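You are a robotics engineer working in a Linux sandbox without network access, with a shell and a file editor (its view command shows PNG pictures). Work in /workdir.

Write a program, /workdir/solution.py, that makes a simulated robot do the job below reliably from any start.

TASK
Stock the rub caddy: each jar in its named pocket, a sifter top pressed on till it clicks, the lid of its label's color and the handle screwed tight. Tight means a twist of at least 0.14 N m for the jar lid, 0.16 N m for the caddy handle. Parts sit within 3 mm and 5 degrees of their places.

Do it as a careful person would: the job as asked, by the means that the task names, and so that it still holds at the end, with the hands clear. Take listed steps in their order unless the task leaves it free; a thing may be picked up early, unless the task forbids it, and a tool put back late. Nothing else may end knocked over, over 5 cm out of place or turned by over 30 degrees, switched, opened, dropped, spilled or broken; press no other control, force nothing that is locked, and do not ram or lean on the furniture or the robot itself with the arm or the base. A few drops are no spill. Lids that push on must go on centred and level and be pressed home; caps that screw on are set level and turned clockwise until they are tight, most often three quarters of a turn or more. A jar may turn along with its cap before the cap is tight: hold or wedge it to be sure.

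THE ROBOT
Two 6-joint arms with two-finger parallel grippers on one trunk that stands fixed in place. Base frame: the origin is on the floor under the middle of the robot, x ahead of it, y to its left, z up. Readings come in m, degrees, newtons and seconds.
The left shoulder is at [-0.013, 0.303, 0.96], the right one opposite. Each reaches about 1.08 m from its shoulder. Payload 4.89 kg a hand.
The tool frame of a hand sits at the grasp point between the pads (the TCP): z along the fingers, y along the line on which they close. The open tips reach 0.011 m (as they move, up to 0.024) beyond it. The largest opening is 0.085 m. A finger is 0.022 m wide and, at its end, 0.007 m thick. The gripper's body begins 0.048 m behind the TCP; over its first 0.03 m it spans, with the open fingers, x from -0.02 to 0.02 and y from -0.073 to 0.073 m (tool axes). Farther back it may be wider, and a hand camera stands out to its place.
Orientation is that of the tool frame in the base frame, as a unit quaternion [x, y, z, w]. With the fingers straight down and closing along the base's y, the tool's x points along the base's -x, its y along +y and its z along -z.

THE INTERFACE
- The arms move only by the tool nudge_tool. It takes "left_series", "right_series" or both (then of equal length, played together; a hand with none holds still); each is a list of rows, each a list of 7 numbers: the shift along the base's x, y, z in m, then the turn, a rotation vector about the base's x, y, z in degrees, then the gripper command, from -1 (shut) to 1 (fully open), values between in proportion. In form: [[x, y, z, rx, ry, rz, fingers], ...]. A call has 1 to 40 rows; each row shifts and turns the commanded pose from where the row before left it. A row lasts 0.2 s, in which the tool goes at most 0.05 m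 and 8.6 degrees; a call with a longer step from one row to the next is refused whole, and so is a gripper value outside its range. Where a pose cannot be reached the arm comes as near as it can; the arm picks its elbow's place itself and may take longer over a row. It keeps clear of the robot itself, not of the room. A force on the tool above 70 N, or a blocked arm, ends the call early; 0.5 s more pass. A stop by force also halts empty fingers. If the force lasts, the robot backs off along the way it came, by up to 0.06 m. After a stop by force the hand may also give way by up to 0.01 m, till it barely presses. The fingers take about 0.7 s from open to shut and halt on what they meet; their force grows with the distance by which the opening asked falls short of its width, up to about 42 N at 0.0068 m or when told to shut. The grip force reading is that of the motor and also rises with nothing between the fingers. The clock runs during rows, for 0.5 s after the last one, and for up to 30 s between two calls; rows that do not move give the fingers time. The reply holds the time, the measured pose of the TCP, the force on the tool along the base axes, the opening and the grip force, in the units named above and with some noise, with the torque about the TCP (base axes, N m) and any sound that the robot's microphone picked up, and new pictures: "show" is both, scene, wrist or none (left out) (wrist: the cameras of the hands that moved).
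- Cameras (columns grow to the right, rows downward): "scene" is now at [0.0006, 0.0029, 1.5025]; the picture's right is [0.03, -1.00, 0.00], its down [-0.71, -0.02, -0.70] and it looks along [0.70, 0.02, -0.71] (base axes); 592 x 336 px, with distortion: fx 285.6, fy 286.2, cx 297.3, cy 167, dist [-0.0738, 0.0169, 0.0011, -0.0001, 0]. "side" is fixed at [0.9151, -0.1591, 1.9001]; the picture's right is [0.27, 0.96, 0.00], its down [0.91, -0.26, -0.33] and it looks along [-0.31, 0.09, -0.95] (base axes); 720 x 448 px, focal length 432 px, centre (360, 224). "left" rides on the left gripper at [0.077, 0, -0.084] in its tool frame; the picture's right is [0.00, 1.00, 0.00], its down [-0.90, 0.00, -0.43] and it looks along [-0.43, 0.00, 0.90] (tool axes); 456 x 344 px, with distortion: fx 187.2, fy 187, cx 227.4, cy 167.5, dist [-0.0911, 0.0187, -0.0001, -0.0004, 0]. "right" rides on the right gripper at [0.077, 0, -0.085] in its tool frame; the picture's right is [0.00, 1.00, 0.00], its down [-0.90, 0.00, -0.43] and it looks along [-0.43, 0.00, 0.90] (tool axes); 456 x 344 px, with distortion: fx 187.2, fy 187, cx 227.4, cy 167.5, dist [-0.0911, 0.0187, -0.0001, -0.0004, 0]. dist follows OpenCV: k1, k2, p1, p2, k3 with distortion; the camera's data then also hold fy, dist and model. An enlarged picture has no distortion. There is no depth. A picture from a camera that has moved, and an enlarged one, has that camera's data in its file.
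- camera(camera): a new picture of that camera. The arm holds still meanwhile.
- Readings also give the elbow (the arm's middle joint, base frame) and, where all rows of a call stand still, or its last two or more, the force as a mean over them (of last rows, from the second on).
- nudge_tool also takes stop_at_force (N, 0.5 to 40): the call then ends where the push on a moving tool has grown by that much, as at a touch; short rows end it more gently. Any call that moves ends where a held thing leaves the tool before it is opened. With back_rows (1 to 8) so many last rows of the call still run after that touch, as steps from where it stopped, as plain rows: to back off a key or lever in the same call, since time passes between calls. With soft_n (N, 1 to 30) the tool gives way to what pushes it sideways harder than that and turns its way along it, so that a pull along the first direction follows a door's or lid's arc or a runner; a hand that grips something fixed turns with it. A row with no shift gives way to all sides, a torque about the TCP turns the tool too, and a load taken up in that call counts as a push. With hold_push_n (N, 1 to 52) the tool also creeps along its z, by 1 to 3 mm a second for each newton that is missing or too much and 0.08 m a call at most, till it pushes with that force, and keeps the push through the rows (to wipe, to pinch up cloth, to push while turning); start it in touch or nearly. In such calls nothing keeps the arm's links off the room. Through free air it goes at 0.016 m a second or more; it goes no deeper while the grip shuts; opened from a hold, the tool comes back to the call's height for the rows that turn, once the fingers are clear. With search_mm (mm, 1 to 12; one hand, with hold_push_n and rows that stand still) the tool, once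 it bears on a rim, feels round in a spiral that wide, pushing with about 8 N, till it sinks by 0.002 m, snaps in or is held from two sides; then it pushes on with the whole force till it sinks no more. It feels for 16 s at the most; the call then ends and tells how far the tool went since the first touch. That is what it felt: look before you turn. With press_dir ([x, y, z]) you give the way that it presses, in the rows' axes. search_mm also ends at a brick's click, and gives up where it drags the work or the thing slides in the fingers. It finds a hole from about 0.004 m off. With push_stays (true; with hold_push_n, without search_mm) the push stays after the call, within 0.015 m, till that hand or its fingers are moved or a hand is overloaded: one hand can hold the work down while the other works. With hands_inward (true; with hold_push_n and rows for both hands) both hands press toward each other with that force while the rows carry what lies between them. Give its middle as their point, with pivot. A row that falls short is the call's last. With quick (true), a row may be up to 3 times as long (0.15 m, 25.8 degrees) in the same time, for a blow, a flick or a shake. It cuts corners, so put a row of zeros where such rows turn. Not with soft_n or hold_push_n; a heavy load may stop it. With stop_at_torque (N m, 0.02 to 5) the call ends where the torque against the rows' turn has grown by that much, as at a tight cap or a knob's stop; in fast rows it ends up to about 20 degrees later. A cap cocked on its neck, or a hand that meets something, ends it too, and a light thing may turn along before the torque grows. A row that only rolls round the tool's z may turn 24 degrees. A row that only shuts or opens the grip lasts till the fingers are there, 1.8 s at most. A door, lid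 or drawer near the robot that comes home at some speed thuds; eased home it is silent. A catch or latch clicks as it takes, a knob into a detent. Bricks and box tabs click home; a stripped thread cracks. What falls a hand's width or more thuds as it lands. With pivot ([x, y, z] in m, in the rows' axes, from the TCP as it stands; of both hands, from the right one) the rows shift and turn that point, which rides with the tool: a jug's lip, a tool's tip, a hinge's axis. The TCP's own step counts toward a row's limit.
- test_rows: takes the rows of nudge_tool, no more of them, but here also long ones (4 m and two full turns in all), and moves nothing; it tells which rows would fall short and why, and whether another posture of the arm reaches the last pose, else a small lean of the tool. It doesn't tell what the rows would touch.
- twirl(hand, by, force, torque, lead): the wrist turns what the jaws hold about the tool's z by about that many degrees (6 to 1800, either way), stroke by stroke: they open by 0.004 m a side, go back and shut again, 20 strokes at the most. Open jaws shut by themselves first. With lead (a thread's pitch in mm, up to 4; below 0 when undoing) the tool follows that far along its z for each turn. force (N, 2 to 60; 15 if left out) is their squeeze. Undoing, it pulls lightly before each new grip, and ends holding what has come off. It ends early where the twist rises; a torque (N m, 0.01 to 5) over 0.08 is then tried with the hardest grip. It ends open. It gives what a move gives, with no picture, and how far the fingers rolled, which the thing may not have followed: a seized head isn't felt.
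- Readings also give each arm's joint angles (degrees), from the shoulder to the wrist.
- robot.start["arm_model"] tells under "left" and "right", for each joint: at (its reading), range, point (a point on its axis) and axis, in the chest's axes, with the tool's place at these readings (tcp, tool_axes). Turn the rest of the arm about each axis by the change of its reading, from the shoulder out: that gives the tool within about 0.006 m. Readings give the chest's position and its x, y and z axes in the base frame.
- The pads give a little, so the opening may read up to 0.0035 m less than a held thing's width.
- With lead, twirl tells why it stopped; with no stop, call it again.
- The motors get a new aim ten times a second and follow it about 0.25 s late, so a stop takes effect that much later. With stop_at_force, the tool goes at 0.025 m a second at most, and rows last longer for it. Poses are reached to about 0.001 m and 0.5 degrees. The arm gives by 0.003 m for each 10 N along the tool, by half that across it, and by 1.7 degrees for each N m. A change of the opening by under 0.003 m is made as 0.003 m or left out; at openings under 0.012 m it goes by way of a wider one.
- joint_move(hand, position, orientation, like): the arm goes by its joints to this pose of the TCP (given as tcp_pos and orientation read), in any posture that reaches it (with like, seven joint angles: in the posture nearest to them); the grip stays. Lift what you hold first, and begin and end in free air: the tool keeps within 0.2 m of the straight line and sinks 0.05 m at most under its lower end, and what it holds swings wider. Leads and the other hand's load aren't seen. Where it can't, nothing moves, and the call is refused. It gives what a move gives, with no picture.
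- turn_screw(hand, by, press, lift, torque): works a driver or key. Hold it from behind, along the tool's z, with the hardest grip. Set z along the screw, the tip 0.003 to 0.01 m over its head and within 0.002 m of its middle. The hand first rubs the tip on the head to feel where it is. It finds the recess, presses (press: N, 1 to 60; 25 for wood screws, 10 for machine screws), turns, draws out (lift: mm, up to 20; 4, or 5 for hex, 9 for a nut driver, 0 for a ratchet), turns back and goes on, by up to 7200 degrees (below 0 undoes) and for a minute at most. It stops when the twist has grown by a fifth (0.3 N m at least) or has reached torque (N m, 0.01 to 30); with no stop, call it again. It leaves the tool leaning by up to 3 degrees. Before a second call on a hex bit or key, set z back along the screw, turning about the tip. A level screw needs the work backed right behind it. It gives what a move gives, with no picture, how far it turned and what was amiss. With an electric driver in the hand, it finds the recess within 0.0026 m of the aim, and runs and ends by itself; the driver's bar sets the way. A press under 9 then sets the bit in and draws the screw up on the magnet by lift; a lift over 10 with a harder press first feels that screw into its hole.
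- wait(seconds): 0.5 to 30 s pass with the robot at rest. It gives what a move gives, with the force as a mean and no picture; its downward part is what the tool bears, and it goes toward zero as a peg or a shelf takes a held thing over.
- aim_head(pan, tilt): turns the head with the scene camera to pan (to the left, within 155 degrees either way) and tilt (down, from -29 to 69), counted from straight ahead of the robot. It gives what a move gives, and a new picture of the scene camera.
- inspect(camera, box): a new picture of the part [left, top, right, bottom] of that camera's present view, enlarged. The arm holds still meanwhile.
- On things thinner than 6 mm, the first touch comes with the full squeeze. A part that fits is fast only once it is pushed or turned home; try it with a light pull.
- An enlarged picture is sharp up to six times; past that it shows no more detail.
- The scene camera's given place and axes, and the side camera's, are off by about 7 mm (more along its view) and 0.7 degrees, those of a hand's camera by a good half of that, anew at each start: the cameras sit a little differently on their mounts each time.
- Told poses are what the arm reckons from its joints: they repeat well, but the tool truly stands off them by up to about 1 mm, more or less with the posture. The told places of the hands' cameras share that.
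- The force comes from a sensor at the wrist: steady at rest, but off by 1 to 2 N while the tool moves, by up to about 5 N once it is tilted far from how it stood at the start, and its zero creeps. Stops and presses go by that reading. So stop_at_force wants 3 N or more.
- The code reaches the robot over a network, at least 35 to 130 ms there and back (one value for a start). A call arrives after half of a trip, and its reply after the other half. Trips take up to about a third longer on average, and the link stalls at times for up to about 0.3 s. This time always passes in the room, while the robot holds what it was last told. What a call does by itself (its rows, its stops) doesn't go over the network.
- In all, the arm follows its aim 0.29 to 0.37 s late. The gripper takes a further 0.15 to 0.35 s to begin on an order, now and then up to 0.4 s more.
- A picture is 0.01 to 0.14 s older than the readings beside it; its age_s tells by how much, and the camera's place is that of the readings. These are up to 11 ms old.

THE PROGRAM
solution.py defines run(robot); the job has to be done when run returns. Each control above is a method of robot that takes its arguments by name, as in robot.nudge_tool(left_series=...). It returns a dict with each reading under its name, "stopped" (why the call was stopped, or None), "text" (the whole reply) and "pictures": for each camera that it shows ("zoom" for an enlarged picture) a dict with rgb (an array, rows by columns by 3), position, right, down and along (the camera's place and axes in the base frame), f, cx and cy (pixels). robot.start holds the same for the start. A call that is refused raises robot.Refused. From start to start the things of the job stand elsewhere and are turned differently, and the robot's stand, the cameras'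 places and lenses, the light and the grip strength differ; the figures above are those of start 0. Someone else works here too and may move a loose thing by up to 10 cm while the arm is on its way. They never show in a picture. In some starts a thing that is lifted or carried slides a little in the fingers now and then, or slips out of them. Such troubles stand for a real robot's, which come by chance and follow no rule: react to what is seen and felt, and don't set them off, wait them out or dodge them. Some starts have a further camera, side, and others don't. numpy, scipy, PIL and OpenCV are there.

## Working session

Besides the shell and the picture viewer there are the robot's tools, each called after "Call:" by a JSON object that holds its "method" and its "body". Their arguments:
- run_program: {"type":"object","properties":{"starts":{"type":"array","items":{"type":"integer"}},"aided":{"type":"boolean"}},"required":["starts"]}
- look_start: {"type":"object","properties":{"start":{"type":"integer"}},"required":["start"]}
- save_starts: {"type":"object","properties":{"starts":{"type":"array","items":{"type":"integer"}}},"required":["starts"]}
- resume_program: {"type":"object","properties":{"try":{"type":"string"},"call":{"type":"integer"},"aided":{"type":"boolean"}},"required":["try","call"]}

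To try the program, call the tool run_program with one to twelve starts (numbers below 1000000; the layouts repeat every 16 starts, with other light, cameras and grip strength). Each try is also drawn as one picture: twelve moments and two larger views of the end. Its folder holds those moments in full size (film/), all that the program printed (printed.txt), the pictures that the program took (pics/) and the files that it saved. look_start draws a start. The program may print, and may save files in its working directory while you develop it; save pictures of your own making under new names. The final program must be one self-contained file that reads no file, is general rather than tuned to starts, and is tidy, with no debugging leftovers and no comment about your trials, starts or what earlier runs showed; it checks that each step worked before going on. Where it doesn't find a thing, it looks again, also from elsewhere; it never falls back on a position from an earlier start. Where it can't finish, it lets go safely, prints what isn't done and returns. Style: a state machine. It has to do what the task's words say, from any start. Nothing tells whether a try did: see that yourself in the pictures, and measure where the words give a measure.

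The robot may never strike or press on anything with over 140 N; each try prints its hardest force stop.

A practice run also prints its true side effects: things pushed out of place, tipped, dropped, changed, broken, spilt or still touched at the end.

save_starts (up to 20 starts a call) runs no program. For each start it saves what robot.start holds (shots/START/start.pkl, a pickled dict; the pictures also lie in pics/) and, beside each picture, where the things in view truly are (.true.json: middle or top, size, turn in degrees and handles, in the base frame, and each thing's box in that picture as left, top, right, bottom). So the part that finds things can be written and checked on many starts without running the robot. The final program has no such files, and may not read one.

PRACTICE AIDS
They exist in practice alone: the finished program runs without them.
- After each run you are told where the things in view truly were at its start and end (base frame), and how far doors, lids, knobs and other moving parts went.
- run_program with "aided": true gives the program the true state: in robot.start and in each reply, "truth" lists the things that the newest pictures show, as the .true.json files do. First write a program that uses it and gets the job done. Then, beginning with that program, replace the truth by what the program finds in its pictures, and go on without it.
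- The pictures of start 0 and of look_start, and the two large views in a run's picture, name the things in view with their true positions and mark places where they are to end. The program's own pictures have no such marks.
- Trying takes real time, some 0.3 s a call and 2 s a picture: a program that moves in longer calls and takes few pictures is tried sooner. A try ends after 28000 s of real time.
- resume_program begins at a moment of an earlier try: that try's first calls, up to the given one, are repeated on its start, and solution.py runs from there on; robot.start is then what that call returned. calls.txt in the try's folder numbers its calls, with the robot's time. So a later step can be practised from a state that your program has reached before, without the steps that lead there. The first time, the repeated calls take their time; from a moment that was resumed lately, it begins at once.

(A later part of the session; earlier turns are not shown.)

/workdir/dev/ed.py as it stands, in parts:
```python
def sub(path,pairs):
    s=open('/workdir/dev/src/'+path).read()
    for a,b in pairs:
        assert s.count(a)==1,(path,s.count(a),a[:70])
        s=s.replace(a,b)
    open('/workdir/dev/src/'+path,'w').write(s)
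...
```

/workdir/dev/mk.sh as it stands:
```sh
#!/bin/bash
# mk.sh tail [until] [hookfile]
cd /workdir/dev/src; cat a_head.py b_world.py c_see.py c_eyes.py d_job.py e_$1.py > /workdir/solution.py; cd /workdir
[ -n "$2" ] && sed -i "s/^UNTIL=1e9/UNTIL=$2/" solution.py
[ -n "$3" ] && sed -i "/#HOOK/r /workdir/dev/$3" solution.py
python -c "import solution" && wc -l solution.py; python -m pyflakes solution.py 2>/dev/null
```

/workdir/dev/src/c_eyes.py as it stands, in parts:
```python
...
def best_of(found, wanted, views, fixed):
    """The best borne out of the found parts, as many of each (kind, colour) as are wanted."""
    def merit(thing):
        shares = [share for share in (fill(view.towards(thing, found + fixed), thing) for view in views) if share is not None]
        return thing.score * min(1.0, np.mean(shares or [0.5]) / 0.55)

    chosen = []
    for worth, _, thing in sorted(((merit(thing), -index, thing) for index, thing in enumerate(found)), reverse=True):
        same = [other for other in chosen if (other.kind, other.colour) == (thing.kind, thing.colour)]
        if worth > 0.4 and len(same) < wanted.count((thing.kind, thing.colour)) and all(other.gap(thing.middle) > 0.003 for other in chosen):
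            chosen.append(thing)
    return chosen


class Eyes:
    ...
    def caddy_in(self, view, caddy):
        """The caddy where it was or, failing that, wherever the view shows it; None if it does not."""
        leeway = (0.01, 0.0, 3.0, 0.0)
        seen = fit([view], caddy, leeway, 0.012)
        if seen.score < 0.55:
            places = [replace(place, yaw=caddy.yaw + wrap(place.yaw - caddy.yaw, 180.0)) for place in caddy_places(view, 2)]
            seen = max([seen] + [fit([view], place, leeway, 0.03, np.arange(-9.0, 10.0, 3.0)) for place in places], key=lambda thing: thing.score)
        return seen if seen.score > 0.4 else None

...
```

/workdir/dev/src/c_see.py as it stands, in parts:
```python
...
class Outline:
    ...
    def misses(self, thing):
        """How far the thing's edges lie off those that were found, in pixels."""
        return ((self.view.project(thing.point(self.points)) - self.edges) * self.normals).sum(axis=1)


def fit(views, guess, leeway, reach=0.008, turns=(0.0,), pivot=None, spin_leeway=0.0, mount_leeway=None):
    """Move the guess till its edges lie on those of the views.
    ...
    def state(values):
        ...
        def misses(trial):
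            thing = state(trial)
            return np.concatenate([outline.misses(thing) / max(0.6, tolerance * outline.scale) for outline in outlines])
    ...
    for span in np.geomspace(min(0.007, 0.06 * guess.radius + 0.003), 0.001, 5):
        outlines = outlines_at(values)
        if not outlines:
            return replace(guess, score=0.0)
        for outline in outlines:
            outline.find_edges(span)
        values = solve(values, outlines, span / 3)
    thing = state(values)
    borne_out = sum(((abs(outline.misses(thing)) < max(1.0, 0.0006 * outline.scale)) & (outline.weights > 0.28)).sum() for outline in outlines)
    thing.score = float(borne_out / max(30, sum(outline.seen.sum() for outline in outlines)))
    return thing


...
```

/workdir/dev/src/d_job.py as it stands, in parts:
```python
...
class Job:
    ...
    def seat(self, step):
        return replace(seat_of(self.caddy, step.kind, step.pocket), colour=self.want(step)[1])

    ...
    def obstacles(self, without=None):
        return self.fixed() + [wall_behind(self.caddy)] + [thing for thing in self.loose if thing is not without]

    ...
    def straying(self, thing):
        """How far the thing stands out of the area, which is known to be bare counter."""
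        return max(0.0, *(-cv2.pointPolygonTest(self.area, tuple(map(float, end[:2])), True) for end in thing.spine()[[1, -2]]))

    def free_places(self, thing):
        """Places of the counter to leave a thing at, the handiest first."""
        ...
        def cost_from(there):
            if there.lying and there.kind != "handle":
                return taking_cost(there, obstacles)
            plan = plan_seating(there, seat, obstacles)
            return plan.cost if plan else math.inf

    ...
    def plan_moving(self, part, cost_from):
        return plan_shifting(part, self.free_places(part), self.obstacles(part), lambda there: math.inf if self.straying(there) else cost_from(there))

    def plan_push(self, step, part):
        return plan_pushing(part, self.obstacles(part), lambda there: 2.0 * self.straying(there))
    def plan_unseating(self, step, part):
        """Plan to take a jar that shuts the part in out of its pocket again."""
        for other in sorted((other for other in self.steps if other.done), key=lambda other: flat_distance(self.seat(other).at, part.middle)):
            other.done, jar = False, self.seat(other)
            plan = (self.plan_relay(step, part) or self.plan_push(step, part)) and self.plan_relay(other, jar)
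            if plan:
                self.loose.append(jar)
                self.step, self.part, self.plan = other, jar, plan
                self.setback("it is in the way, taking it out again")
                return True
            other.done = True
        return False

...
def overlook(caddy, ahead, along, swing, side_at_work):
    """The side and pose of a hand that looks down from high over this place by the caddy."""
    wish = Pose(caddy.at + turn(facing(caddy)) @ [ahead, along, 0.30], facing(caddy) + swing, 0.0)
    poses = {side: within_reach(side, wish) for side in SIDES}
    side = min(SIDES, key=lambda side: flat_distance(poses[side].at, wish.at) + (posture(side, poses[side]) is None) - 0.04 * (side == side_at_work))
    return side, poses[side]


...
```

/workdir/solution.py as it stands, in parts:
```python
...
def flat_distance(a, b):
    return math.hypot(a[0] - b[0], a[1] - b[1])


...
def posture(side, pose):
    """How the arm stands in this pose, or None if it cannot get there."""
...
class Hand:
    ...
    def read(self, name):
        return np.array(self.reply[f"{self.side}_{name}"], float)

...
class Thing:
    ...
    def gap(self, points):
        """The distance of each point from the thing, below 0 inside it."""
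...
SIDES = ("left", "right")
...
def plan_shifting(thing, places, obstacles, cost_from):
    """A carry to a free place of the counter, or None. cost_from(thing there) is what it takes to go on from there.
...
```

Call:
{"method": "run_program", "body": {"starts": [4003,6100,6101,6102,6103,6104], "aided": true}}

```text
start 4003: the program ran to its end; ended at 1138 s after 782 calls; force stops 0; side effects: none; picture: runs/039_start4003/film.png
truly, at the start (base frame, m): rub caddy middle [0.932, -0.058, 0.935], turned 94.0 degrees; beef rub jar middle [0.664, -0.404, 0.958], turned 126.0 degrees; pork rub jar middle [0.82, 0.168, 0.958], turned -155.0 degrees; chicken rub jar middle [0.815, -0.467, 0.958], turned -16.0 degrees; lamb rub jar middle [0.744, 0.132, 0.958], turned 65.0 degrees; sifter top middle [0.828, 0.097, 0.914], turned -65.0 degrees; jar lid middle [0.812, -0.186, 0.92], turned -78.0 degrees; sifter top middle [0.666, 0.067, 0.914], turned 119.0 degrees; jar lid middle [0.703, -0.187, 0.92], turned -83.0 degrees; sifter top middle [0.833, 0.026, 0.914], turned -23.0 degrees; jar lid middle [0.686, -0.116, 0.92], turned 124.0 degrees; sifter top middle [0.924, -0.33, 0.914], turned -74.0 degrees; jar lid middle [0.664, -0.019, 0.92], turned -125.0 degrees; caddy handle middle [0.733, -0.321, 0.925], turned 8.0 degrees; head of the pepper mill middle [0.89, -0.68, 1.053], turned to 0.0 degrees (shut 0.0, open 3600.0)
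truly, at the end (base frame, m): rub caddy middle [0.933, -0.059, 0.935], turned 93.0 degrees; beef rub jar middle [0.934, -0.195, 0.97], turned 91.0 degrees; pork rub jar middle [0.93, -0.118, 0.97], turned -179.0 degrees; chicken rub jar middle [0.923, -0.002, 0.97], turned 1.0 degrees; lamb rub jar middle [0.918, 0.075, 0.97], turned 91.0 degrees; sifter top middle [0.923, -0.002, 1.017], turned -104.0 degrees; jar lid middle [0.934, -0.195, 1.015], turned 174.0 degrees; sifter top middle [0.93, -0.118, 1.017], turned 78.0 degrees; jar lid middle [0.93, -0.118, 1.015], turned 170.0 degrees; sifter top middle [0.934, -0.195, 1.017], turned -51.0 degrees; jar lid middle [0.923, -0.002, 1.015], turned 10.0 degrees; sifter top middle [0.918, 0.075, 1.017], turned -85.0 degrees; jar lid middle [0.918, 0.075, 1.015], turned 178.0 degrees; caddy handle middle [0.926, -0.06, 1.013], turned -169.0 degrees
truly, parts that move: head of the pepper mill turns from 0 (shut) to 3600 (open) degrees: 0 at the start, 0 to 0 on the way, 0 at the end; cutlery drawer slides from 0 (shut) to 425 (open) mm: 0 at the start, 0 to 0 on the way, 0 at the end; corner drawer slides from 0 (shut) to 425 (open) mm: 0 at the start, 0 to 0 on the way, 0 at the end; dial turns from 0 (shut) to 355 (open) degrees: 0 at the start, 0 to 0 on the way, 0 at the end
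[ 1138 s] caddy is stocked
done: jjjjssssllllh

start 6100: the program ran to its end; ended at 965 s after 560 calls; force stops 0; side effects: none; picture: runs/039_start6100/film.png
truly, at the start (base frame, m): rub caddy middle [0.914, -0.088, 0.935], turned 90.0 degrees; beef rub jar middle [0.887, -0.325, 0.958], turned -17.0 degrees; pork rub jar middle [0.781, 0.136, 0.958], turned -88.0 degrees; chicken rub jar middle [0.764, -0.163, 0.958], turned 171.0 degrees; lamb rub jar middle [0.646, 0.088, 0.958], turned -83.0 degrees; sifter top middle [0.891, 0.139, 0.914], turned -55.0 degrees; jar lid middle [0.738, 0.032, 0.92], turned 160.0 degrees; sifter top middle [0.74, -0.064, 0.914], turned -180.0 degrees; jar lid middle [0.815, 0.002, 0.92], turned 38.0 degrees; sifter top middle [0.664, -0.196, 0.914], turned -154.0 degrees; jar lid middle [0.782, -0.43, 0.92], turned -76.0 degrees; sifter top middle [0.644, -0.267, 0.914], turned 167.0 degrees; jar lid middle [0.678, -0.083, 0.92], turned 72.0 degrees; caddy handle middle [0.738, -0.283, 0.925], turned -173.0 degrees
truly, at the end (base frame, m): rub caddy middle [0.914, -0.088, 0.935], turned 91.0 degrees; beef rub jar middle [0.909, -0.223, 0.97], turned -2.0 degrees; pork rub jar middle [0.908, -0.146, 0.97], turned -92.0 degrees; chicken rub jar middle [0.907, -0.03, 0.97], turned 178.0 degrees; lamb rub jar middle [0.906, 0.047, 0.97], turned -92.0 degrees; sifter top middle [0.907, -0.03, 1.017], turned -45.0 degrees; jar lid middle [0.909, -0.223, 1.015], turned 29.0 degrees; sifter top middle [0.909, -0.223, 1.017], turned 156.0 degrees; jar lid middle [0.908, -0.146, 1.015], turned -89.0 degrees; sifter top middle [0.908, -0.146, 1.017], turned -169.0 degrees; jar lid middle [0.907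, -0.03, 1.015], turned -167.0 degrees; sifter top middle [0.906, 0.047, 1.017], turned -166.0 degrees; jar lid middle [0.906, 0.047, 1.015], turned 24.0 degrees; caddy handle middle [0.907, -0.088, 1.013], turned -157.0 degrees
truly, parts that move: corner drawer slides from 0 (shut) to 425 (open) mm: 0 at the start, 0 to 0 on the way, 0 at the end; cutlery drawer slides from 0 (shut) to 425 (open) mm: 0 at the start, 0 to 0 on the way, 0 at the end; dial turns from 0 (shut) to 355 (open) degrees: 0 at the start, 0 to 0 on the way, 0 at the end; head of the pepper mill turns from 0 (shut) to 3600 (open) degrees: 0 at the start, 0 to 0 on the way, 0 at the end
[  303 s] sifter LAMB: stopped 7.7 mm above its seat
[  965 s] caddy is stocked
done: jjjjssssllllh

start 6101: the program ran to its end; ended at 946 s after 544 calls; force stops 0; side effects: none; picture: runs/039_start6101/film.png
truly, at the start (base frame, m): rub caddy middle [0.841, -0.05, 0.935], turned -90.0 degrees; beef rub jar middle [0.781, -0.425, 0.958], turned 103.0 degrees; pork rub jar middle [0.66, 0.202, 0.958], turned 163.0 degrees; chicken rub jar middle [0.612, -0.188, 0.958], turned -3.0 degrees; lamb rub jar middle [0.741, -0.007, 0.958], turned -123.0 degrees; sifter top middle [0.589, 0.249, 0.914], turned 6.0 degrees; jar lid middle [0.626, 0.112, 0.92], turned 47.0 degrees; sifter top middle [0.925, -0.043, 0.914], turned 10.0 degrees; jar lid middle [0.704, 0.092, 0.92], turned 161.0 degrees; sifter top middle [0.944, 0.229, 0.914], turned -108.0 degrees; jar lid middle [0.639, -0.394, 0.92], turned -78.0 degrees; sifter top middle [0.897, -0.347, 0.914], turned -152.0 degrees; jar lid middle [0.741, -0.207, 0.92], turned -141.0 degrees; caddy handle middle [0.649, -0.319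, 0.925], turned -28.0 degrees
truly, at the end (base frame, m): rub caddy middle [0.84, -0.05, 0.935], turned -90.0 degrees; beef rub jar middle [0.847, 0.085, 0.97], turned 87.0 degrees; pork rub jar middle [0.847, 0.008, 0.97], turned 178.0 degrees; chicken rub jar middle [0.847, -0.108, 0.97], turned -2.0 degrees; lamb rub jar middle [0.847, -0.185, 0.97], turned 178.0 degrees; sifter top middle [0.847, 0.008, 1.017], turned 17.0 degrees; jar lid middle [0.847, 0.085, 1.015], turned -17.0 degrees; sifter top middle [0.847, -0.185, 1.017], turned 5.0 degrees; jar lid middle [0.847, 0.008, 1.015], turned 100.0 degrees; sifter top middle [0.847, 0.085, 1.017], turned -102.0 degrees; jar lid middle [0.847, -0.108, 1.015], turned -168.0 degrees; sifter top middle [0.847, -0.108, 1.017], turned -180.0 degrees; jar lid middle [0.847, -0.185, 1.015], turned 105.0 degrees; caddy handle middle [0.847, -0.05, 1.013], turned -170.0 degrees
truly, parts that move: corner drawer slides from 0 (shut) to 425 (open) mm: 0 at the start, 0 to 0 on the way, 0 at the end; head of the pepper mill turns from 0 (shut) to 3600 (open) degrees: 0 at the start, 0 to 0 on the way, 0 at the end; cutlery drawer slides from 0 (shut) to 425 (open) mm: 0 at the start, 0 to 0 on the way, 0 at the end; dial turns from 0 (shut) to 355 (open) degrees: 0 at the start, 0 to 0 on the way, 0 at the end
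[  187 s] sifter BEEF: fingers closed to 0 mm
[  737 s] handle: stopped 13.2 mm above its seat
[  946 s] caddy is stocked
done: jjjjssssllllh

start 6102: the program ran to its end; ended at 1109 s after 631 calls; force stops 0; side effects: none; picture: runs/039_start6102/film.png
truly, at the start (base frame, m): rub caddy middle [0.974, -0.056, 0.935], turned -101.0 degrees; beef rub jar middle [0.792, -0.168, 0.958], turned -9.0 degrees; pork rub jar middle [0.855, 0.177, 0.958], turned -105.0 degrees; chicken rub jar middle [0.723, -0.363, 0.958], turned 2.0 degrees; lamb rub jar middle [0.738, 0.166, 0.958], turned -166.0 degrees; sifter top middle [0.677, 0.012, 0.915], turned -88.0 degrees; jar lid middle [0.739, 0.03, 0.92], turned 173.0 degrees; sifter top middle [0.723, -0.167, 0.914], turned 142.0 degrees; jar lid middle [0.811, 0.055, 0.92], turned -69.0 degrees; sifter top middle [0.847, -0.099, 0.914], turned 48.0 degrees; jar lid middle [0.955, -0.288, 0.92], turned 58.0 degrees; sifter top middle [0.695, -0.286, 0.914], turned 0.0 degrees; jar lid middle [0.765, -0.087, 0.92], turned -90.0 degrees; caddy handle middle [0.744, -0.23, 0.925], turned -174.0 degrees
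truly, at the end (base frame, m): rub caddy middle [0.973, -0.056, 0.935], turned -102.0 degrees; beef rub jar middle [1.008, 0.074, 0.97], turned -14.0 degrees; pork rub jar middle [0.992, -0.001, 0.97], turned -104.0 degrees; chicken rub jar middle [0.968, -0.114, 0.97], turned -14.0 degrees; lamb rub jar middle [0.952, -0.19, 0.97], turned 166.0 degrees; sifter top middle [0.992, -0.001, 1.017], turned -69.0 degrees; jar lid middle [1.008, 0.074, 1.015], turned 92.0 degrees; sifter top middle [0.968, -0.114, 1.017], turned 103.0 degrees; jar lid middle [0.992, -0.001, 1.015], turned -141.0 degrees; sifter top middle [1.008, 0.074, 1.017], turned 64.0 degrees; jar lid middle [0.968, -0.114, 1.015], turned -45.0 degrees; sifter top middle [0.952, -0.19, 1.017], turned 45.0 degrees; jar lid middle [0.952, -0.19, 1.015], turned 145.0 degrees; caddy handle middle [0.98, -0.058, 1.013], turned -170.0 degrees
truly, parts that move: corner drawer slides from 0 (shut) to 425 (open) mm: 0 at the start, 0 to 0 on the way, 0 at the end; cutlery drawer slides from 0 (shut) to 425 (open) mm: 0 at the start, 0 to 0 on the way, 0 at the end; head of the pepper mill turns from 0 (shut) to 3600 (open) degrees: 0 at the start, 0 to 0 on the way, 0 at the end; dial turns from 0 (shut) to 355 (open) degrees: 0 at the start, 0 to 0 on the way, 0 at the end
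[ 1109 s] caddy is stocked
done: jjjjssssllllh

start 6103: the program ran to its end; ended at 933 s after 548 calls; force stops 0; side effects: none; picture: runs/039_start6103/film.png
truly, at the start (base frame, m): rub caddy middle [0.7, -0.508, 0.935], turned -138.0 degrees; beef rub jar middle [0.278, -0.649, 0.958], turned -43.0 degrees; pork rub jar middle [0.666, -0.379, 0.958], turned 121.0 degrees; chicken rub jar middle [0.535, -0.732, 0.958], turned 72.0 degrees; lamb rub jar middle [0.677, -0.205, 0.958], turned 80.0 degrees; sifter top middle [0.483, -0.399, 0.914], turned -47.0 degrees; jar lid middle [0.355, -0.542, 0.92], turned -25.0 degrees; sifter top middle [0.746, -0.32, 0.914], turned 147.0 degrees; jar lid middle [0.605, -0.313, 0.92], turned 58.0 degrees; sifter top middle [0.567, -0.248, 0.915], turned -145.0 degrees; jar lid middle [0.448, -0.453, 0.92], turned 48.0 degrees; sifter top middle [0.579, -0.46, 0.914], turned -123.0 degrees; jar lid middle [0.402, -0.769, 0.92], turned 172.0 degrees; caddy handle middle [0.488, -0.543, 0.925], turned -132.0 degrees
truly, at the end (base frame, m): rub caddy middle [0.7, -0.507, 0.935], turned -139.0 degrees; beef rub jar middle [0.806, -0.423, 0.97], turned -50.0 degrees; pork rub jar middle [0.749, -0.474, 0.97], turned 39.0 degrees; chicken rub jar middle [0.662, -0.55, 0.97], turned 39.0 degrees; lamb rub jar middle [0.604, -0.601, 0.97], turned 40.0 degrees; sifter top middle [0.662, -0.55, 1.017], turned -102.0 degrees; jar lid middle [0.806, -0.423, 1.015], turned -90.0 degrees; sifter top middle [0.604, -0.601, 1.017], turned 87.0 degrees; jar lid middle [0.749, -0.474, 1.015], turned -94.0 degrees; sifter top middle [0.806, -0.423, 1.017], turned 145.0 degrees; jar lid middle [0.662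, -0.55, 1.015], turned -88.0 degrees; sifter top middle [0.749, -0.474, 1.017], turned -170.0 degrees; jar lid middle [0.604, -0.601, 1.015], turned 79.0 degrees; caddy handle middle [0.705, -0.512, 1.013], turned 123.0 degrees; head of the pepper mill middle [0.22, -0.969, 1.053], turned to 0.0 degrees (shut 0.0, open 3600.0)
truly, parts that move: cutlery drawer slides from 0 (shut) to 425 (open) mm: 0 at the start, 0 to 0 on the way, 0 at the end; dial turns from 0 (shut) to 355 (open) degrees: 0 at the start, 0 to 0 on the way, 0 at the end; corner drawer slides from 0 (shut) to 425 (open) mm: 0 at the start, 0 to 0 on the way, 0 at the end; head of the pepper mill turns from 0 (shut) to 3600 (open) degrees: 0 at the start, 0 to 0 on the way, 0 at the end
[  244 s] sifter LAMB: fingers closed to 0 mm
[  661 s] handle: part has slipped out of fingers
[  933 s] caddy is stocked
done: jjjjssssllllh

start 6104: the program ran to its end; ended at 876 s after 505 calls; force stops 0; side effects: none; picture: runs/039_start6104/film.png
truly, at the start (base frame, m): rub caddy middle [0.618, 0.615, 0.935], turned -46.0 degrees; beef rub jar middle [0.832, 0.426, 0.958], turned -48.0 degrees; pork rub jar middle [0.483, 0.813, 0.958], turned -6.0 degrees; chicken rub jar middle [0.714, 0.228, 0.958], turned -19.0 degrees; lamb rub jar middle [0.216, 0.615, 0.958], turned 16.0 degrees; sifter top middle [0.29, 0.65, 0.914], turned -17.0 degrees; jar lid middle [0.355, 0.729, 0.92], turned -48.0 degrees; sifter top middle [0.427, 0.557, 0.914], turned -6.0 degrees; jar lid middle [0.505, 0.37, 0.92], turned 17.0 degrees; sifter top middle [0.672, 0.392, 0.914], turned 156.0 degrees; jar lid middle [0.621, 0.251, 0.92], turned 23.0 degrees; sifter top middle [0.418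, 0.663, 0.914], turned 79.0 degrees; jar lid middle [0.363, 0.517, 0.92], turned -9.0 degrees; caddy handle middle [0.524, 0.466, 0.925], turned -47.0 degrees
truly, at the end (base frame, m): rub caddy middle [0.618, 0.615, 0.935], turned -47.0 degrees; beef rub jar middle [0.53, 0.718, 0.97], turned -49.0 degrees; pork rub jar middle [0.583, 0.662, 0.97], turned -49.0 degrees; chicken rub jar middle [0.663, 0.578, 0.97], turned 41.0 degrees; lamb rub jar middle [0.715, 0.522, 0.97], turned 131.0 degrees; sifter top middle [0.715, 0.522, 1.017], turned -66.0 degrees; jar lid middle [0.53, 0.718, 1.015], turned -145.0 degrees; sifter top middle [0.663, 0.578, 1.017], turned 17.0 degrees; jar lid middle [0.583, 0.662, 1.015], turned -22.0 degrees; sifter top middle [0.583, 0.662, 1.017], turned -154.0 degrees; jar lid middle [0.663, 0.578, 1.015], turned -11.0 degrees; sifter top middle [0.53, 0.718, 1.017], turned 88.0 degrees; jar lid middle [0.715, 0.522, 1.015], turned -20.0 degrees; caddy handle middle [0.623, 0.62, 1.013], turned -132.0 degrees
truly, parts that move: cutlery drawer slides from 0 (shut) to 425 (open) mm: 0 at the start, 0 to 0 on the way, 0 at the end; head of the pepper mill turns from 0 (shut) to 3600 (open) degrees: 0 at the start, 0 to 0 on the way, 0 at the end; corner drawer slides from 0 (shut) to 425 (open) mm: 0 at the start, 0 to 0 on the way, 0 at the end; dial turns from 0 (shut) to 355 (open) degrees: 0 at the start, 0 to 0 on the way, 0 at the end
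[  166 s] sifter BEEF: fingers closed to 0 mm
[  876 s] caddy is stocked
done: jjjjssssllllh
```

```bash
cd /workdir/runs; grep -B3 -A1 "held thing left" 039_start6103/trace.txt | cut -c1-210; grep -B2 -A8 "handle: the part has slipped" 039_start6103/out.txt | cut -c1-150; for r in 6101 6103 6104; do echo == $r; grep -B1 -A16 "closed to 0" 039_start$r/out.txt | grep -E "measure|closed|loose sifter" | cut -c1-120; done; echo; awk '$2>700 && $2<740' 039_start4003/trace.txt | grep -E "fetch|carry" | cut -c1-170
```

```text
 415  654.0 r fetch                  p [ 530.2 -494.4  972.6] yaw   48.0 tilt -45.0 F [ 0.7 -1.8  0.2] T [ 0.16  0.   -0.13] w 40.9 g 0  
 416  656.4 r fetch                  p [ 530.3 -494.8  936.9] yaw   47.9 tilt -45.1 F [ 0.8 -1.6 -0.2] T [ 0.12  0.04 -0.15] w 40.9 g 0  
 417  657.9 r fetch                  p [ 530.3 -494.8  936.8] yaw   47.8 tilt -45.1 F [ 0.8 -1.2 -0.2] T [ 0.06  0.06 -0.13] w 30.1 g 29  
 418  659.5 r carry<bring            p [ 530.5 -494.8 1081. ] yaw   47.2 tilt -44.6 F [ 0.4 -1.3 -0.7] T [ 0.04  0.07 -0.12] w 0.0 g 19 stopped in row 6 (right hand): the held thing left 
 419  660.8 r rise<lost              p [ 530.5 -494.7 1120.8] yaw   47.2 tilt -44.5 F [ 0.5 -1.7 -0.4] T [ 0.12  0.   -0.13] w 0.0 g 19  
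  e072 c412 any_gone 0.1s: False
  e073 c414 measure 0.3s: handle  [ 444. -590.  925.] y-132 p90.0 r0 s1.00 err [0.9 2.5 0.3] dy 0.0 tilt 90
[  661 s] the handle: the part has slipped out of the fingers
  e074 c422 scan 0.4s: handle  0.98
  e075 c424 scan 0.4s: handle  0.98
  e076 c426 scan 0.2s: handle  0.98
    loose handle  [ 510. -614.  926.] y-125 p90.0 r0 s0.98 err [0.1 2.8 2.2] dy 0.0 tilt 90
  e077 c428 any_gone 0.1s: False
  e078 c430 measure 0.3s: handle  [ 511. -615.  926.] y-125 p90.0 r0 s1.00 err [0.5 2.1 1.6] dy 0.0 tilt 90
  e079 c436 measure_grip 0.2s: handle  [ 460. -540.  963.] y35 p-90.4 r0 s1.00 err [ 0.7  1.8 -1. ] dy 0.0 tilt 90 d [-0.6  0.4  1.6]
  e080 c442 any_gone 0.1s: False
== 6101
  e029 c144 measure 0.3s: sifter  [ 897. -347.  910.] y-33 p0.0 r1 s1.00 err [-0.3 -0.3  0.5] dy 0.0 tilt 0
[  187 s] the sifter of pocket BEEF: the fingers closed to 0 mm
    loose sifter  [941. 229. 913.] y62 p0.0 r10 s1.00 err [-2.6 -0.3  3.3] dy 0.0 tilt 0
    loose sifter  [ 972. -314.  910.] y-19 p0.0 r27 s1.00 err [-0.2  2.1  0.5] dy 0.0 tilt 0
    loose sifter  [588. 247. 913.] y95 p0.0 r-29 s1.00 err [-1.  -1.8  3.6] dy 0.0 tilt 0
    loose sifter  [925. -41. 910.] y39 p0.0 r-29 s0.80 err [-0.4  1.6  0.5] dy 0.0 tilt 0
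  e034 c164 measure 0.3s: sifter  [944. 230. 910.] y62 p0.0 r9 s1.00 err [0.  1.1 0.5] dy 0.0 tilt 0
  e035 c171 measure_grip 0.3s: sifter  [ 848.   85. 1065.] y0 p-0.4 r0 s1.00 err [0.  0.8 0.1] dy 0.0 tilt 0 d [-0.   0.
  e036 c172 measure_seated 0.1s: jar red [847.  85. 921.] y271 p0.0 r0 s1.00 err [ 0.4  0.  -0.4] dy -0.5 tilt 0
== 6103
  e043 c193 measure 0.3s: sifter  [ 746. -318.  910.] y38 p0.0 r-10 s1.00 err [0.5 1.9 0.5] dy 0.0 tilt 0
[  244 s] the sifter of pocket LAMB: the fingers closed to 0 mm
    loose sifter  [ 670. -379.  910.] y37 p0.0 r-18 s1.00 err [-0.5  2.2  0.5] dy 0.0 tilt 0
  e048 c213 measure 0.3s: sifter  [ 670. -380.  910.] y37 p0.0 r-18 s1.00 err [0.1 1.5 0.5] dy 0.0 tilt 0
  e049 c220 measure_grip 0.3s: sifter  [ 604. -601. 1065.] y-48 p-0.7 r0 s1.00 err [0.2 1.2 0. ] dy 0.0 tilt 0 d [ 0.4  
  e050 c221 measure_seated 0.1s: jar green [ 604. -601.  922.] y222 p0.0 r0 s0.99 err [0.2 0.8 0.8] dy -0.3 tilt 0
  e051 c230 measure_seated 0.3s: sifter  [ 604. -601. 1012.] y222 p0.0 r-13 s1.00 err [ 0.2  0.9 -0.3] dy 0.0 tilt 0
== 6104
  e028 c135 measure 0.3s: sifter  [428. 558. 910.] y-76 p0.0 r10 s1.00 err [0.7 0.6 0.5] dy 0.0 tilt 0
[  166 s] the sifter of pocket BEEF: the fingers closed to 0 mm
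    loose sifter  [418. 663. 910.] y55 p0.0 r24 s1.00 err [ 0.  -0.4  0.5] dy 0.0 tilt 0
    loose sifter  [290. 650. 910.] y177 p0.0 r-15 s0.99 err [-0.1  0.2  0.5] dy 0.0 tilt 0
    loose sifter  [494. 588. 910.] y-33 p0.0 r-24 s0.99 err [-0.5 -0.   0.5] dy 0.0 tilt 0
    loose sifter  [671. 390. 910.] y-44 p0.0 r19 s0.90 err [-0.6 -2.2  0.5] dy 0.0 tilt 0
  e033 c151 measure 0.3s: sifter  [418. 663. 910.] y55 p0.0 r24 s1.00 err [0.3 0.  0.5] dy 0.0 tilt 0
  e034 c158 measure_grip 0.3s: sifter  [ 530.  717. 1064.] y44 p-0.3 r0 s1.00 err [0.1 0.5 0.9] dy 0.0 tilt 0 d [ 0.5 -0
  e035 c159 measure_seated 0.1s: jar red [529. 717. 922.] y314 p0.0 r0 s1.00 err [-0.1  0.2  0.2] dy -0.4 tilt 0

 467  717.8 l fetch                  p [ 658.1 -308.2 1109.5] yaw -172.2 tilt -45.2 F [ 0.9  1.7 -0.4] T [-0.17  0.11 -0.19] w 40.8 g 0  
 469  719.6 l fetch                  p [ 670.7 -328.8  981.8] yaw -172.7 tilt -45.0 F [0.6 1.4 0. ] T [-0.15  0.12 -0.15] w 40.8 g 0  
 471  721.0 l fetch                  p [ 672.8 -329.1  971.5] yaw -172.1 tilt -45.0 F [ 0.7  1.4 -0.2] T [-0.14  0.11 -0.15] w 40.8 g 0  
 472  723.1 l fetch                  p [ 672.8 -328.9  937.8] yaw -172.1 tilt -45.0 F [ 0.9  1.4 -0.3] T [-0.14  0.12 -0.17] w 40.8 g 0  
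 473  724.3 l fetch                  p [ 672.8 -329.   937.7] yaw -172.1 tilt -45.0 F [1.1 1.2 0. ] T [-0.12  0.15 -0.14] w 29.9 g 27  
 474  732.5 l carry<bring            p [ 893.1  -61.4 1193. ] yaw    4.2 tilt  45.1 F [ 0.1  1.6 -0.9] T [-0.17  0.02 -0.19] w 29.9 g 27  
```

```bash
cd /workdir/dev; ./mk.sh run; cd ..; grep -nE "open\(|pickle|truth|import os|import sys|debug|TODO|trial|imwrite|imread|np\.(load|save)" solution.py; echo "-- long lines"; awk 'length>140{print NR": "length}' solution.py; echo "-- prints"; grep -n "print(" solution.py; echo "-- unused names"; python - <<'E'
import re,ast
s=open('/workdir/solution.py').read(); t=ast.parse(s)
names=[n.name for n in ast.walk(t) if isinstance(n,(ast.FunctionDef,ast.ClassDef))]+[x.id for n in t.body if isinstance(n,ast.Assign) for tg in n.targets for x in ast.walk(tg) if isinstance(x,ast.Name)]
names+= [n.attr for n in ast.walk(t) if isinstance(n,ast.Attribute) and isinstance(n.ctx,ast.Store)]
print([n for n in set(names) if len(re.findall(r'\b'+n+r'\b',s))<2])
E
grep -nE "#" solution.py | grep -v -- "-----" | cut -c1-175; tail -8 solution.py
```

```text
2086 solution.py
929:        def misses(trial):
930:            thing = state(trial)
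-- long lines
967: 143
985: 141
1224: 141
1313: 146
1699: 150
1706: 142
2074: 149
-- prints
1479:        print(f"[{max(hand.reply['t'] for hand in self.hands.values()):5.0f} s] {text}")
1642:            self.area = footprint([self.caddy] + self.loose)
2060:def footprint(things):
-- unused names
[]
20:COUNTER = 0.910                      # height of the work top
22:# The parts. Heights count from a part's own bottom.
25:POCKET_ACROSS = 0.007                # pockets and stud lie this far off the middle, away from the labels
32:NAME_HALF_LENGTH, NAME_ACROSS = 0.0325, (-0.041, -0.021)       # the name tags on top of the caddy
33:LABEL_OUT, LABEL_HALF_WIDTH, LABEL_SPAN = 0.0225, 0.01815, (0.0338, 0.0698)     # on each face of a jar
35:HOLE_RING, HOLE_RADIUS = 0.00885, 0.0024                       # the sifter's holes
36:HOLE_TURNS = np.arange(-25.0, 35.0, 10.0)                      # turns to try them in; they repeat every 60 degrees
37:# Profiles of the turned parts, as (radius, height); the handle's in three convex pieces.
131:    slack: float                     # how much farther the arm could stretch
133:    roll: float                      # the last joint
134:    links: np.ndarray                # points along the wrist and the forearm
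191:        self.clicks = 0                  # how many have been heard while this hand moved
287:# Solids as (round, half length, half width, bottom, top), for keeping clear of them.
296:# Where each part's bottom ends, above the counter.
298:# Spots at which a part can be held, as (height over its bottom, width).
313:    score: float = 0.0               # how well the pictures bear it out
314:    spin: float = 0.0                # about its own axis
315:    misses: tuple = ()               # the poses in which a hand has failed to take it
464:TAKING_ROOM, LEAVING_ROOM = 0.011, 0.007     # how much wider than the part the fingers stand
653:        heights.append(COUNTER + CADDY_SIZE[2] + 0.003)          # against the caddy, it may be reached only over its top
671:# Colours as soft bounds (none, full, full, none) on hue, saturation and value.
847:                # Seen at a grazing angle, a cap's top mirrors the room: its near rim is surer than its far one.
862:        self.scale = view.f / max(0.03, float(view.depth(thing.middle)))       # pixels to the metre
921:            change[[3, 5]] = change[[5, 3]]         # its turn shows only in its holes
934:        # Neighbouring edge points err alike, so a view counts for no more than a few dozen of them.
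984:BLOB_AREAS = {"jar": (0.0001, 0.003), "lid": (0.0005, 0.004), "sifter": (0.0002, 0.003)}       # least and most, in square metres
985:SLIDES = list(itertools.product((0.0, 0.008, 0.016, 0.024), (0.0, -5.0, 5.0, -10.0, 10.0)))     # how far a held part may have sunk and swung
1136:        # Another thing may pass for a part on its side, the more so if that may lean.
1154:        shows_top = abs(np.fft.fft(np.log(brightness(HOLE_RING)))[6]) > 4.0          # six holes stand in this ring
1234:        self.mounts = {}                 # for each hand, how its camera sits off its told place
1235:        self.lenses = {}                 # for each hand, a whole picture and the tool's pose at that time
1325:            # The caddy's tags and its shaded wood could be taken for a sifter or the handle, a seated jar for a loose one.
1410:TRAVEL_FLOOR = COUNTER + 0.140       # nothing that is carried hangs lower than this
1412:TIGHT = 0.26                         # N m; the sensor's scatter leaves this well over what is asked
1413:PUSH = 7.0                           # N, down on a lid or the handle while it is turned
1414:STIFFNESS = 1500.0                   # N/m, of the arm under such a push
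1416:MOST_SETBACKS = 10.0                 # a step is given up after so many, the job after four times as many
1417:MOST_FAULTS = 3                      # refused calls and failed computations
1419:# Where a part's bottom is, above its seat, when it first meets what it goes on and when it is well on it.
1422:# Where the hands look from: (ahead, to the left) of the caddy, and their swing.
1425:# Shifts of the aim (ahead, to the left) for tries after the first.
1446:        self.hand = None                 # the hand at work; the other one is parked
1448:        self.loose = []                  # the parts that lie about
1449:        self.area = None                 # outline of the part of the counter that they came from
1451:        self.source = None               # the held part as it lay on the counter
1452:        self.aims = 0                    # tries at seating the held part
1453:        self.clicks = 0                  # as they stood when the held part was taken
1454:        self.fast = False                # whether it has clicked or been screwed home
1455:        self.fresh = False               # whether the counter has been surveyed since a part was last taken
1456:        self.stale = False               # whether parts may lie otherwise than they are listed
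1457:        self.fallen = False              # whether parts may have fallen over
1458:        self.misses = ()                 # the poses in which a hand has failed to take a part
1578:        # On its way to a seat a lying part turns upright only as it climbs; on any other way it may swing round.
1659:        # A jar that has fallen over or onto the caddy comes first: it is in the way of the others, and they would shut it in.
1843:            # With its near edge dipped, a cap hooks round the neck and draws it to the middle as it is levelled.
    along = heading(facing(caddy) + 90)
    centre = caddy.at + along * np.clip((arm_base(side) - caddy.at) @ along, -0.1, 0.1)
    return [within_reach(side, Pose(centre + height * UP - 0.04 * heading(facing(caddy) + swing), facing(caddy) + swing, tilt))
            for swing, tilt, height in ((-35.0, 10.0, 0.21), (35.0, 10.0, 0.21), (0.0, 30.0, 0.18))]


def run(robot):
    Job(robot).run()
```

```bash
cd /workdir/dev; python - <<'E'
from ed import *
sub('c_see.py',[
('''        def misses(trial):
            thing = state(trial)
''','''        def misses(tried):
            thing = state(tried)
'''),
('''    borne_out = sum(((abs(outline.misses(thing)) < max(1.0, 0.0006 * outline.scale)) & (outline.weights > 0.28)).sum() for outline in outlines)
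''','''    borne_out = sum(((abs(outline.misses(thing)) < max(1.0, 0.0006 * outline.scale)) & (outline.weights > 0.28)).sum()
                    for outline in outlines)
''')])
sub('c_eyes.py',[
('''BLOB_AREAS = {"jar": (0.0001, 0.003), "lid": (0.0005, 0.004), "sifter": (0.0002, 0.003)}       # least and most, in square metres
SLIDES = list(itertools.product((0.0, 0.008, 0.016, 0.024), (0.0, -5.0, 5.0, -10.0, 10.0)))     # how far a held part may have sunk and swung
''','''# The least and the most of a part's colour that may show, in square metres.
BLOB_AREAS = {"jar": (0.0001, 0.003), "lid": (0.0005, 0.004), "sifter": (0.0002, 0.003)}
# How far a held part may have sunk and swung in the fingers.
SLIDES = list(itertools.product((0.0, 0.008, 0.016, 0.024), (0.0, -5.0, 5.0, -10.0, 10.0)))
'''),
('''        if worth > 0.4 and len(same) < wanted.count((thing.kind, thing.colour)) and all(other.gap(thing.middle) > 0.003 for other in chosen):
''','''        is_apart = all(other.gap(thing.middle) > 0.003 for other in chosen)
        if worth > 0.4 and is_apart and len(same) < wanted.count((thing.kind, thing.colour)):
'''),
('''            seen = max([seen] + [fit([view], place, leeway, 0.03, np.arange(-9.0, 10.0, 3.0)) for place in places], key=lambda thing: thing.score)
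''','''            elsewhere = [fit([view], place, leeway, 0.03, np.arange(-9.0, 10.0, 3.0)) for place in places]
            seen = max([seen] + elsewhere, key=lambda thing: thing.score)
''')])
sub('d_job.py',[
('''        return plan_shifting(part, self.free_places(part), self.obstacles(part), lambda there: math.inf if self.straying(there) else cost_from(there))
''','''        return plan_shifting(part, self.free_places(part), self.obstacles(part),
                             lambda there: math.inf if self.straying(there) else cost_from(there))
'''),
('''        for other in sorted((other for other in self.steps if other.done), key=lambda other: flat_distance(self.seat(other).at, part.middle)):
''','''        done = [other for other in self.steps if other.done]
        for other in sorted(done, key=lambda other: flat_distance(self.seat(other).at, part.middle)):
'''),
('''    side = min(SIDES, key=lambda side: flat_distance(poses[side].at, wish.at) + (posture(side, poses[side]) is None) - 0.04 * (side == side_at_work))
    return side, poses[side]
''','''
    def cost(side):
        return flat_distance(poses[side].at, wish.at) + (posture(side, poses[side]) is None) - 0.04 * (side == side_at_work)

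    side = min(SIDES, key=cost)
    return side, poses[side]
''')])
E
python t12.py 0 7 | cut -c1-200; ./mk.sh run; awk 'length>140' ../solution.py | wc -l; cp ../solution.py final_v2.py; md5sum ../solution.py
```

```text
0 16s MOVE-Sr32:0.5 Jr20:0.2 Jr20:0.2 Jr45:0.8 Jl45:0.8 Sl20:1.0 Sr20:1.0 Sr20:1.0 Sr20:1.0 Lr20:0.8 Lr20:0.8 Lr20:1.1 Ll30:1.1 Hr45:1.1
7 15s Jr20:0.3 Jr20:0.5 Jr20:0.7 Jr0:1.0 Sr20:1.2 Sr20:1.1 Sr20:1.1 Sr20:1.1 Lr20:0.8 Lr20:0.9 Lr20:0.9 Lr20:1.3 Hr45:0.9
2097 solution.py
0
00eca9c83b92a0b004c10567660c9085  ../solution.py
```

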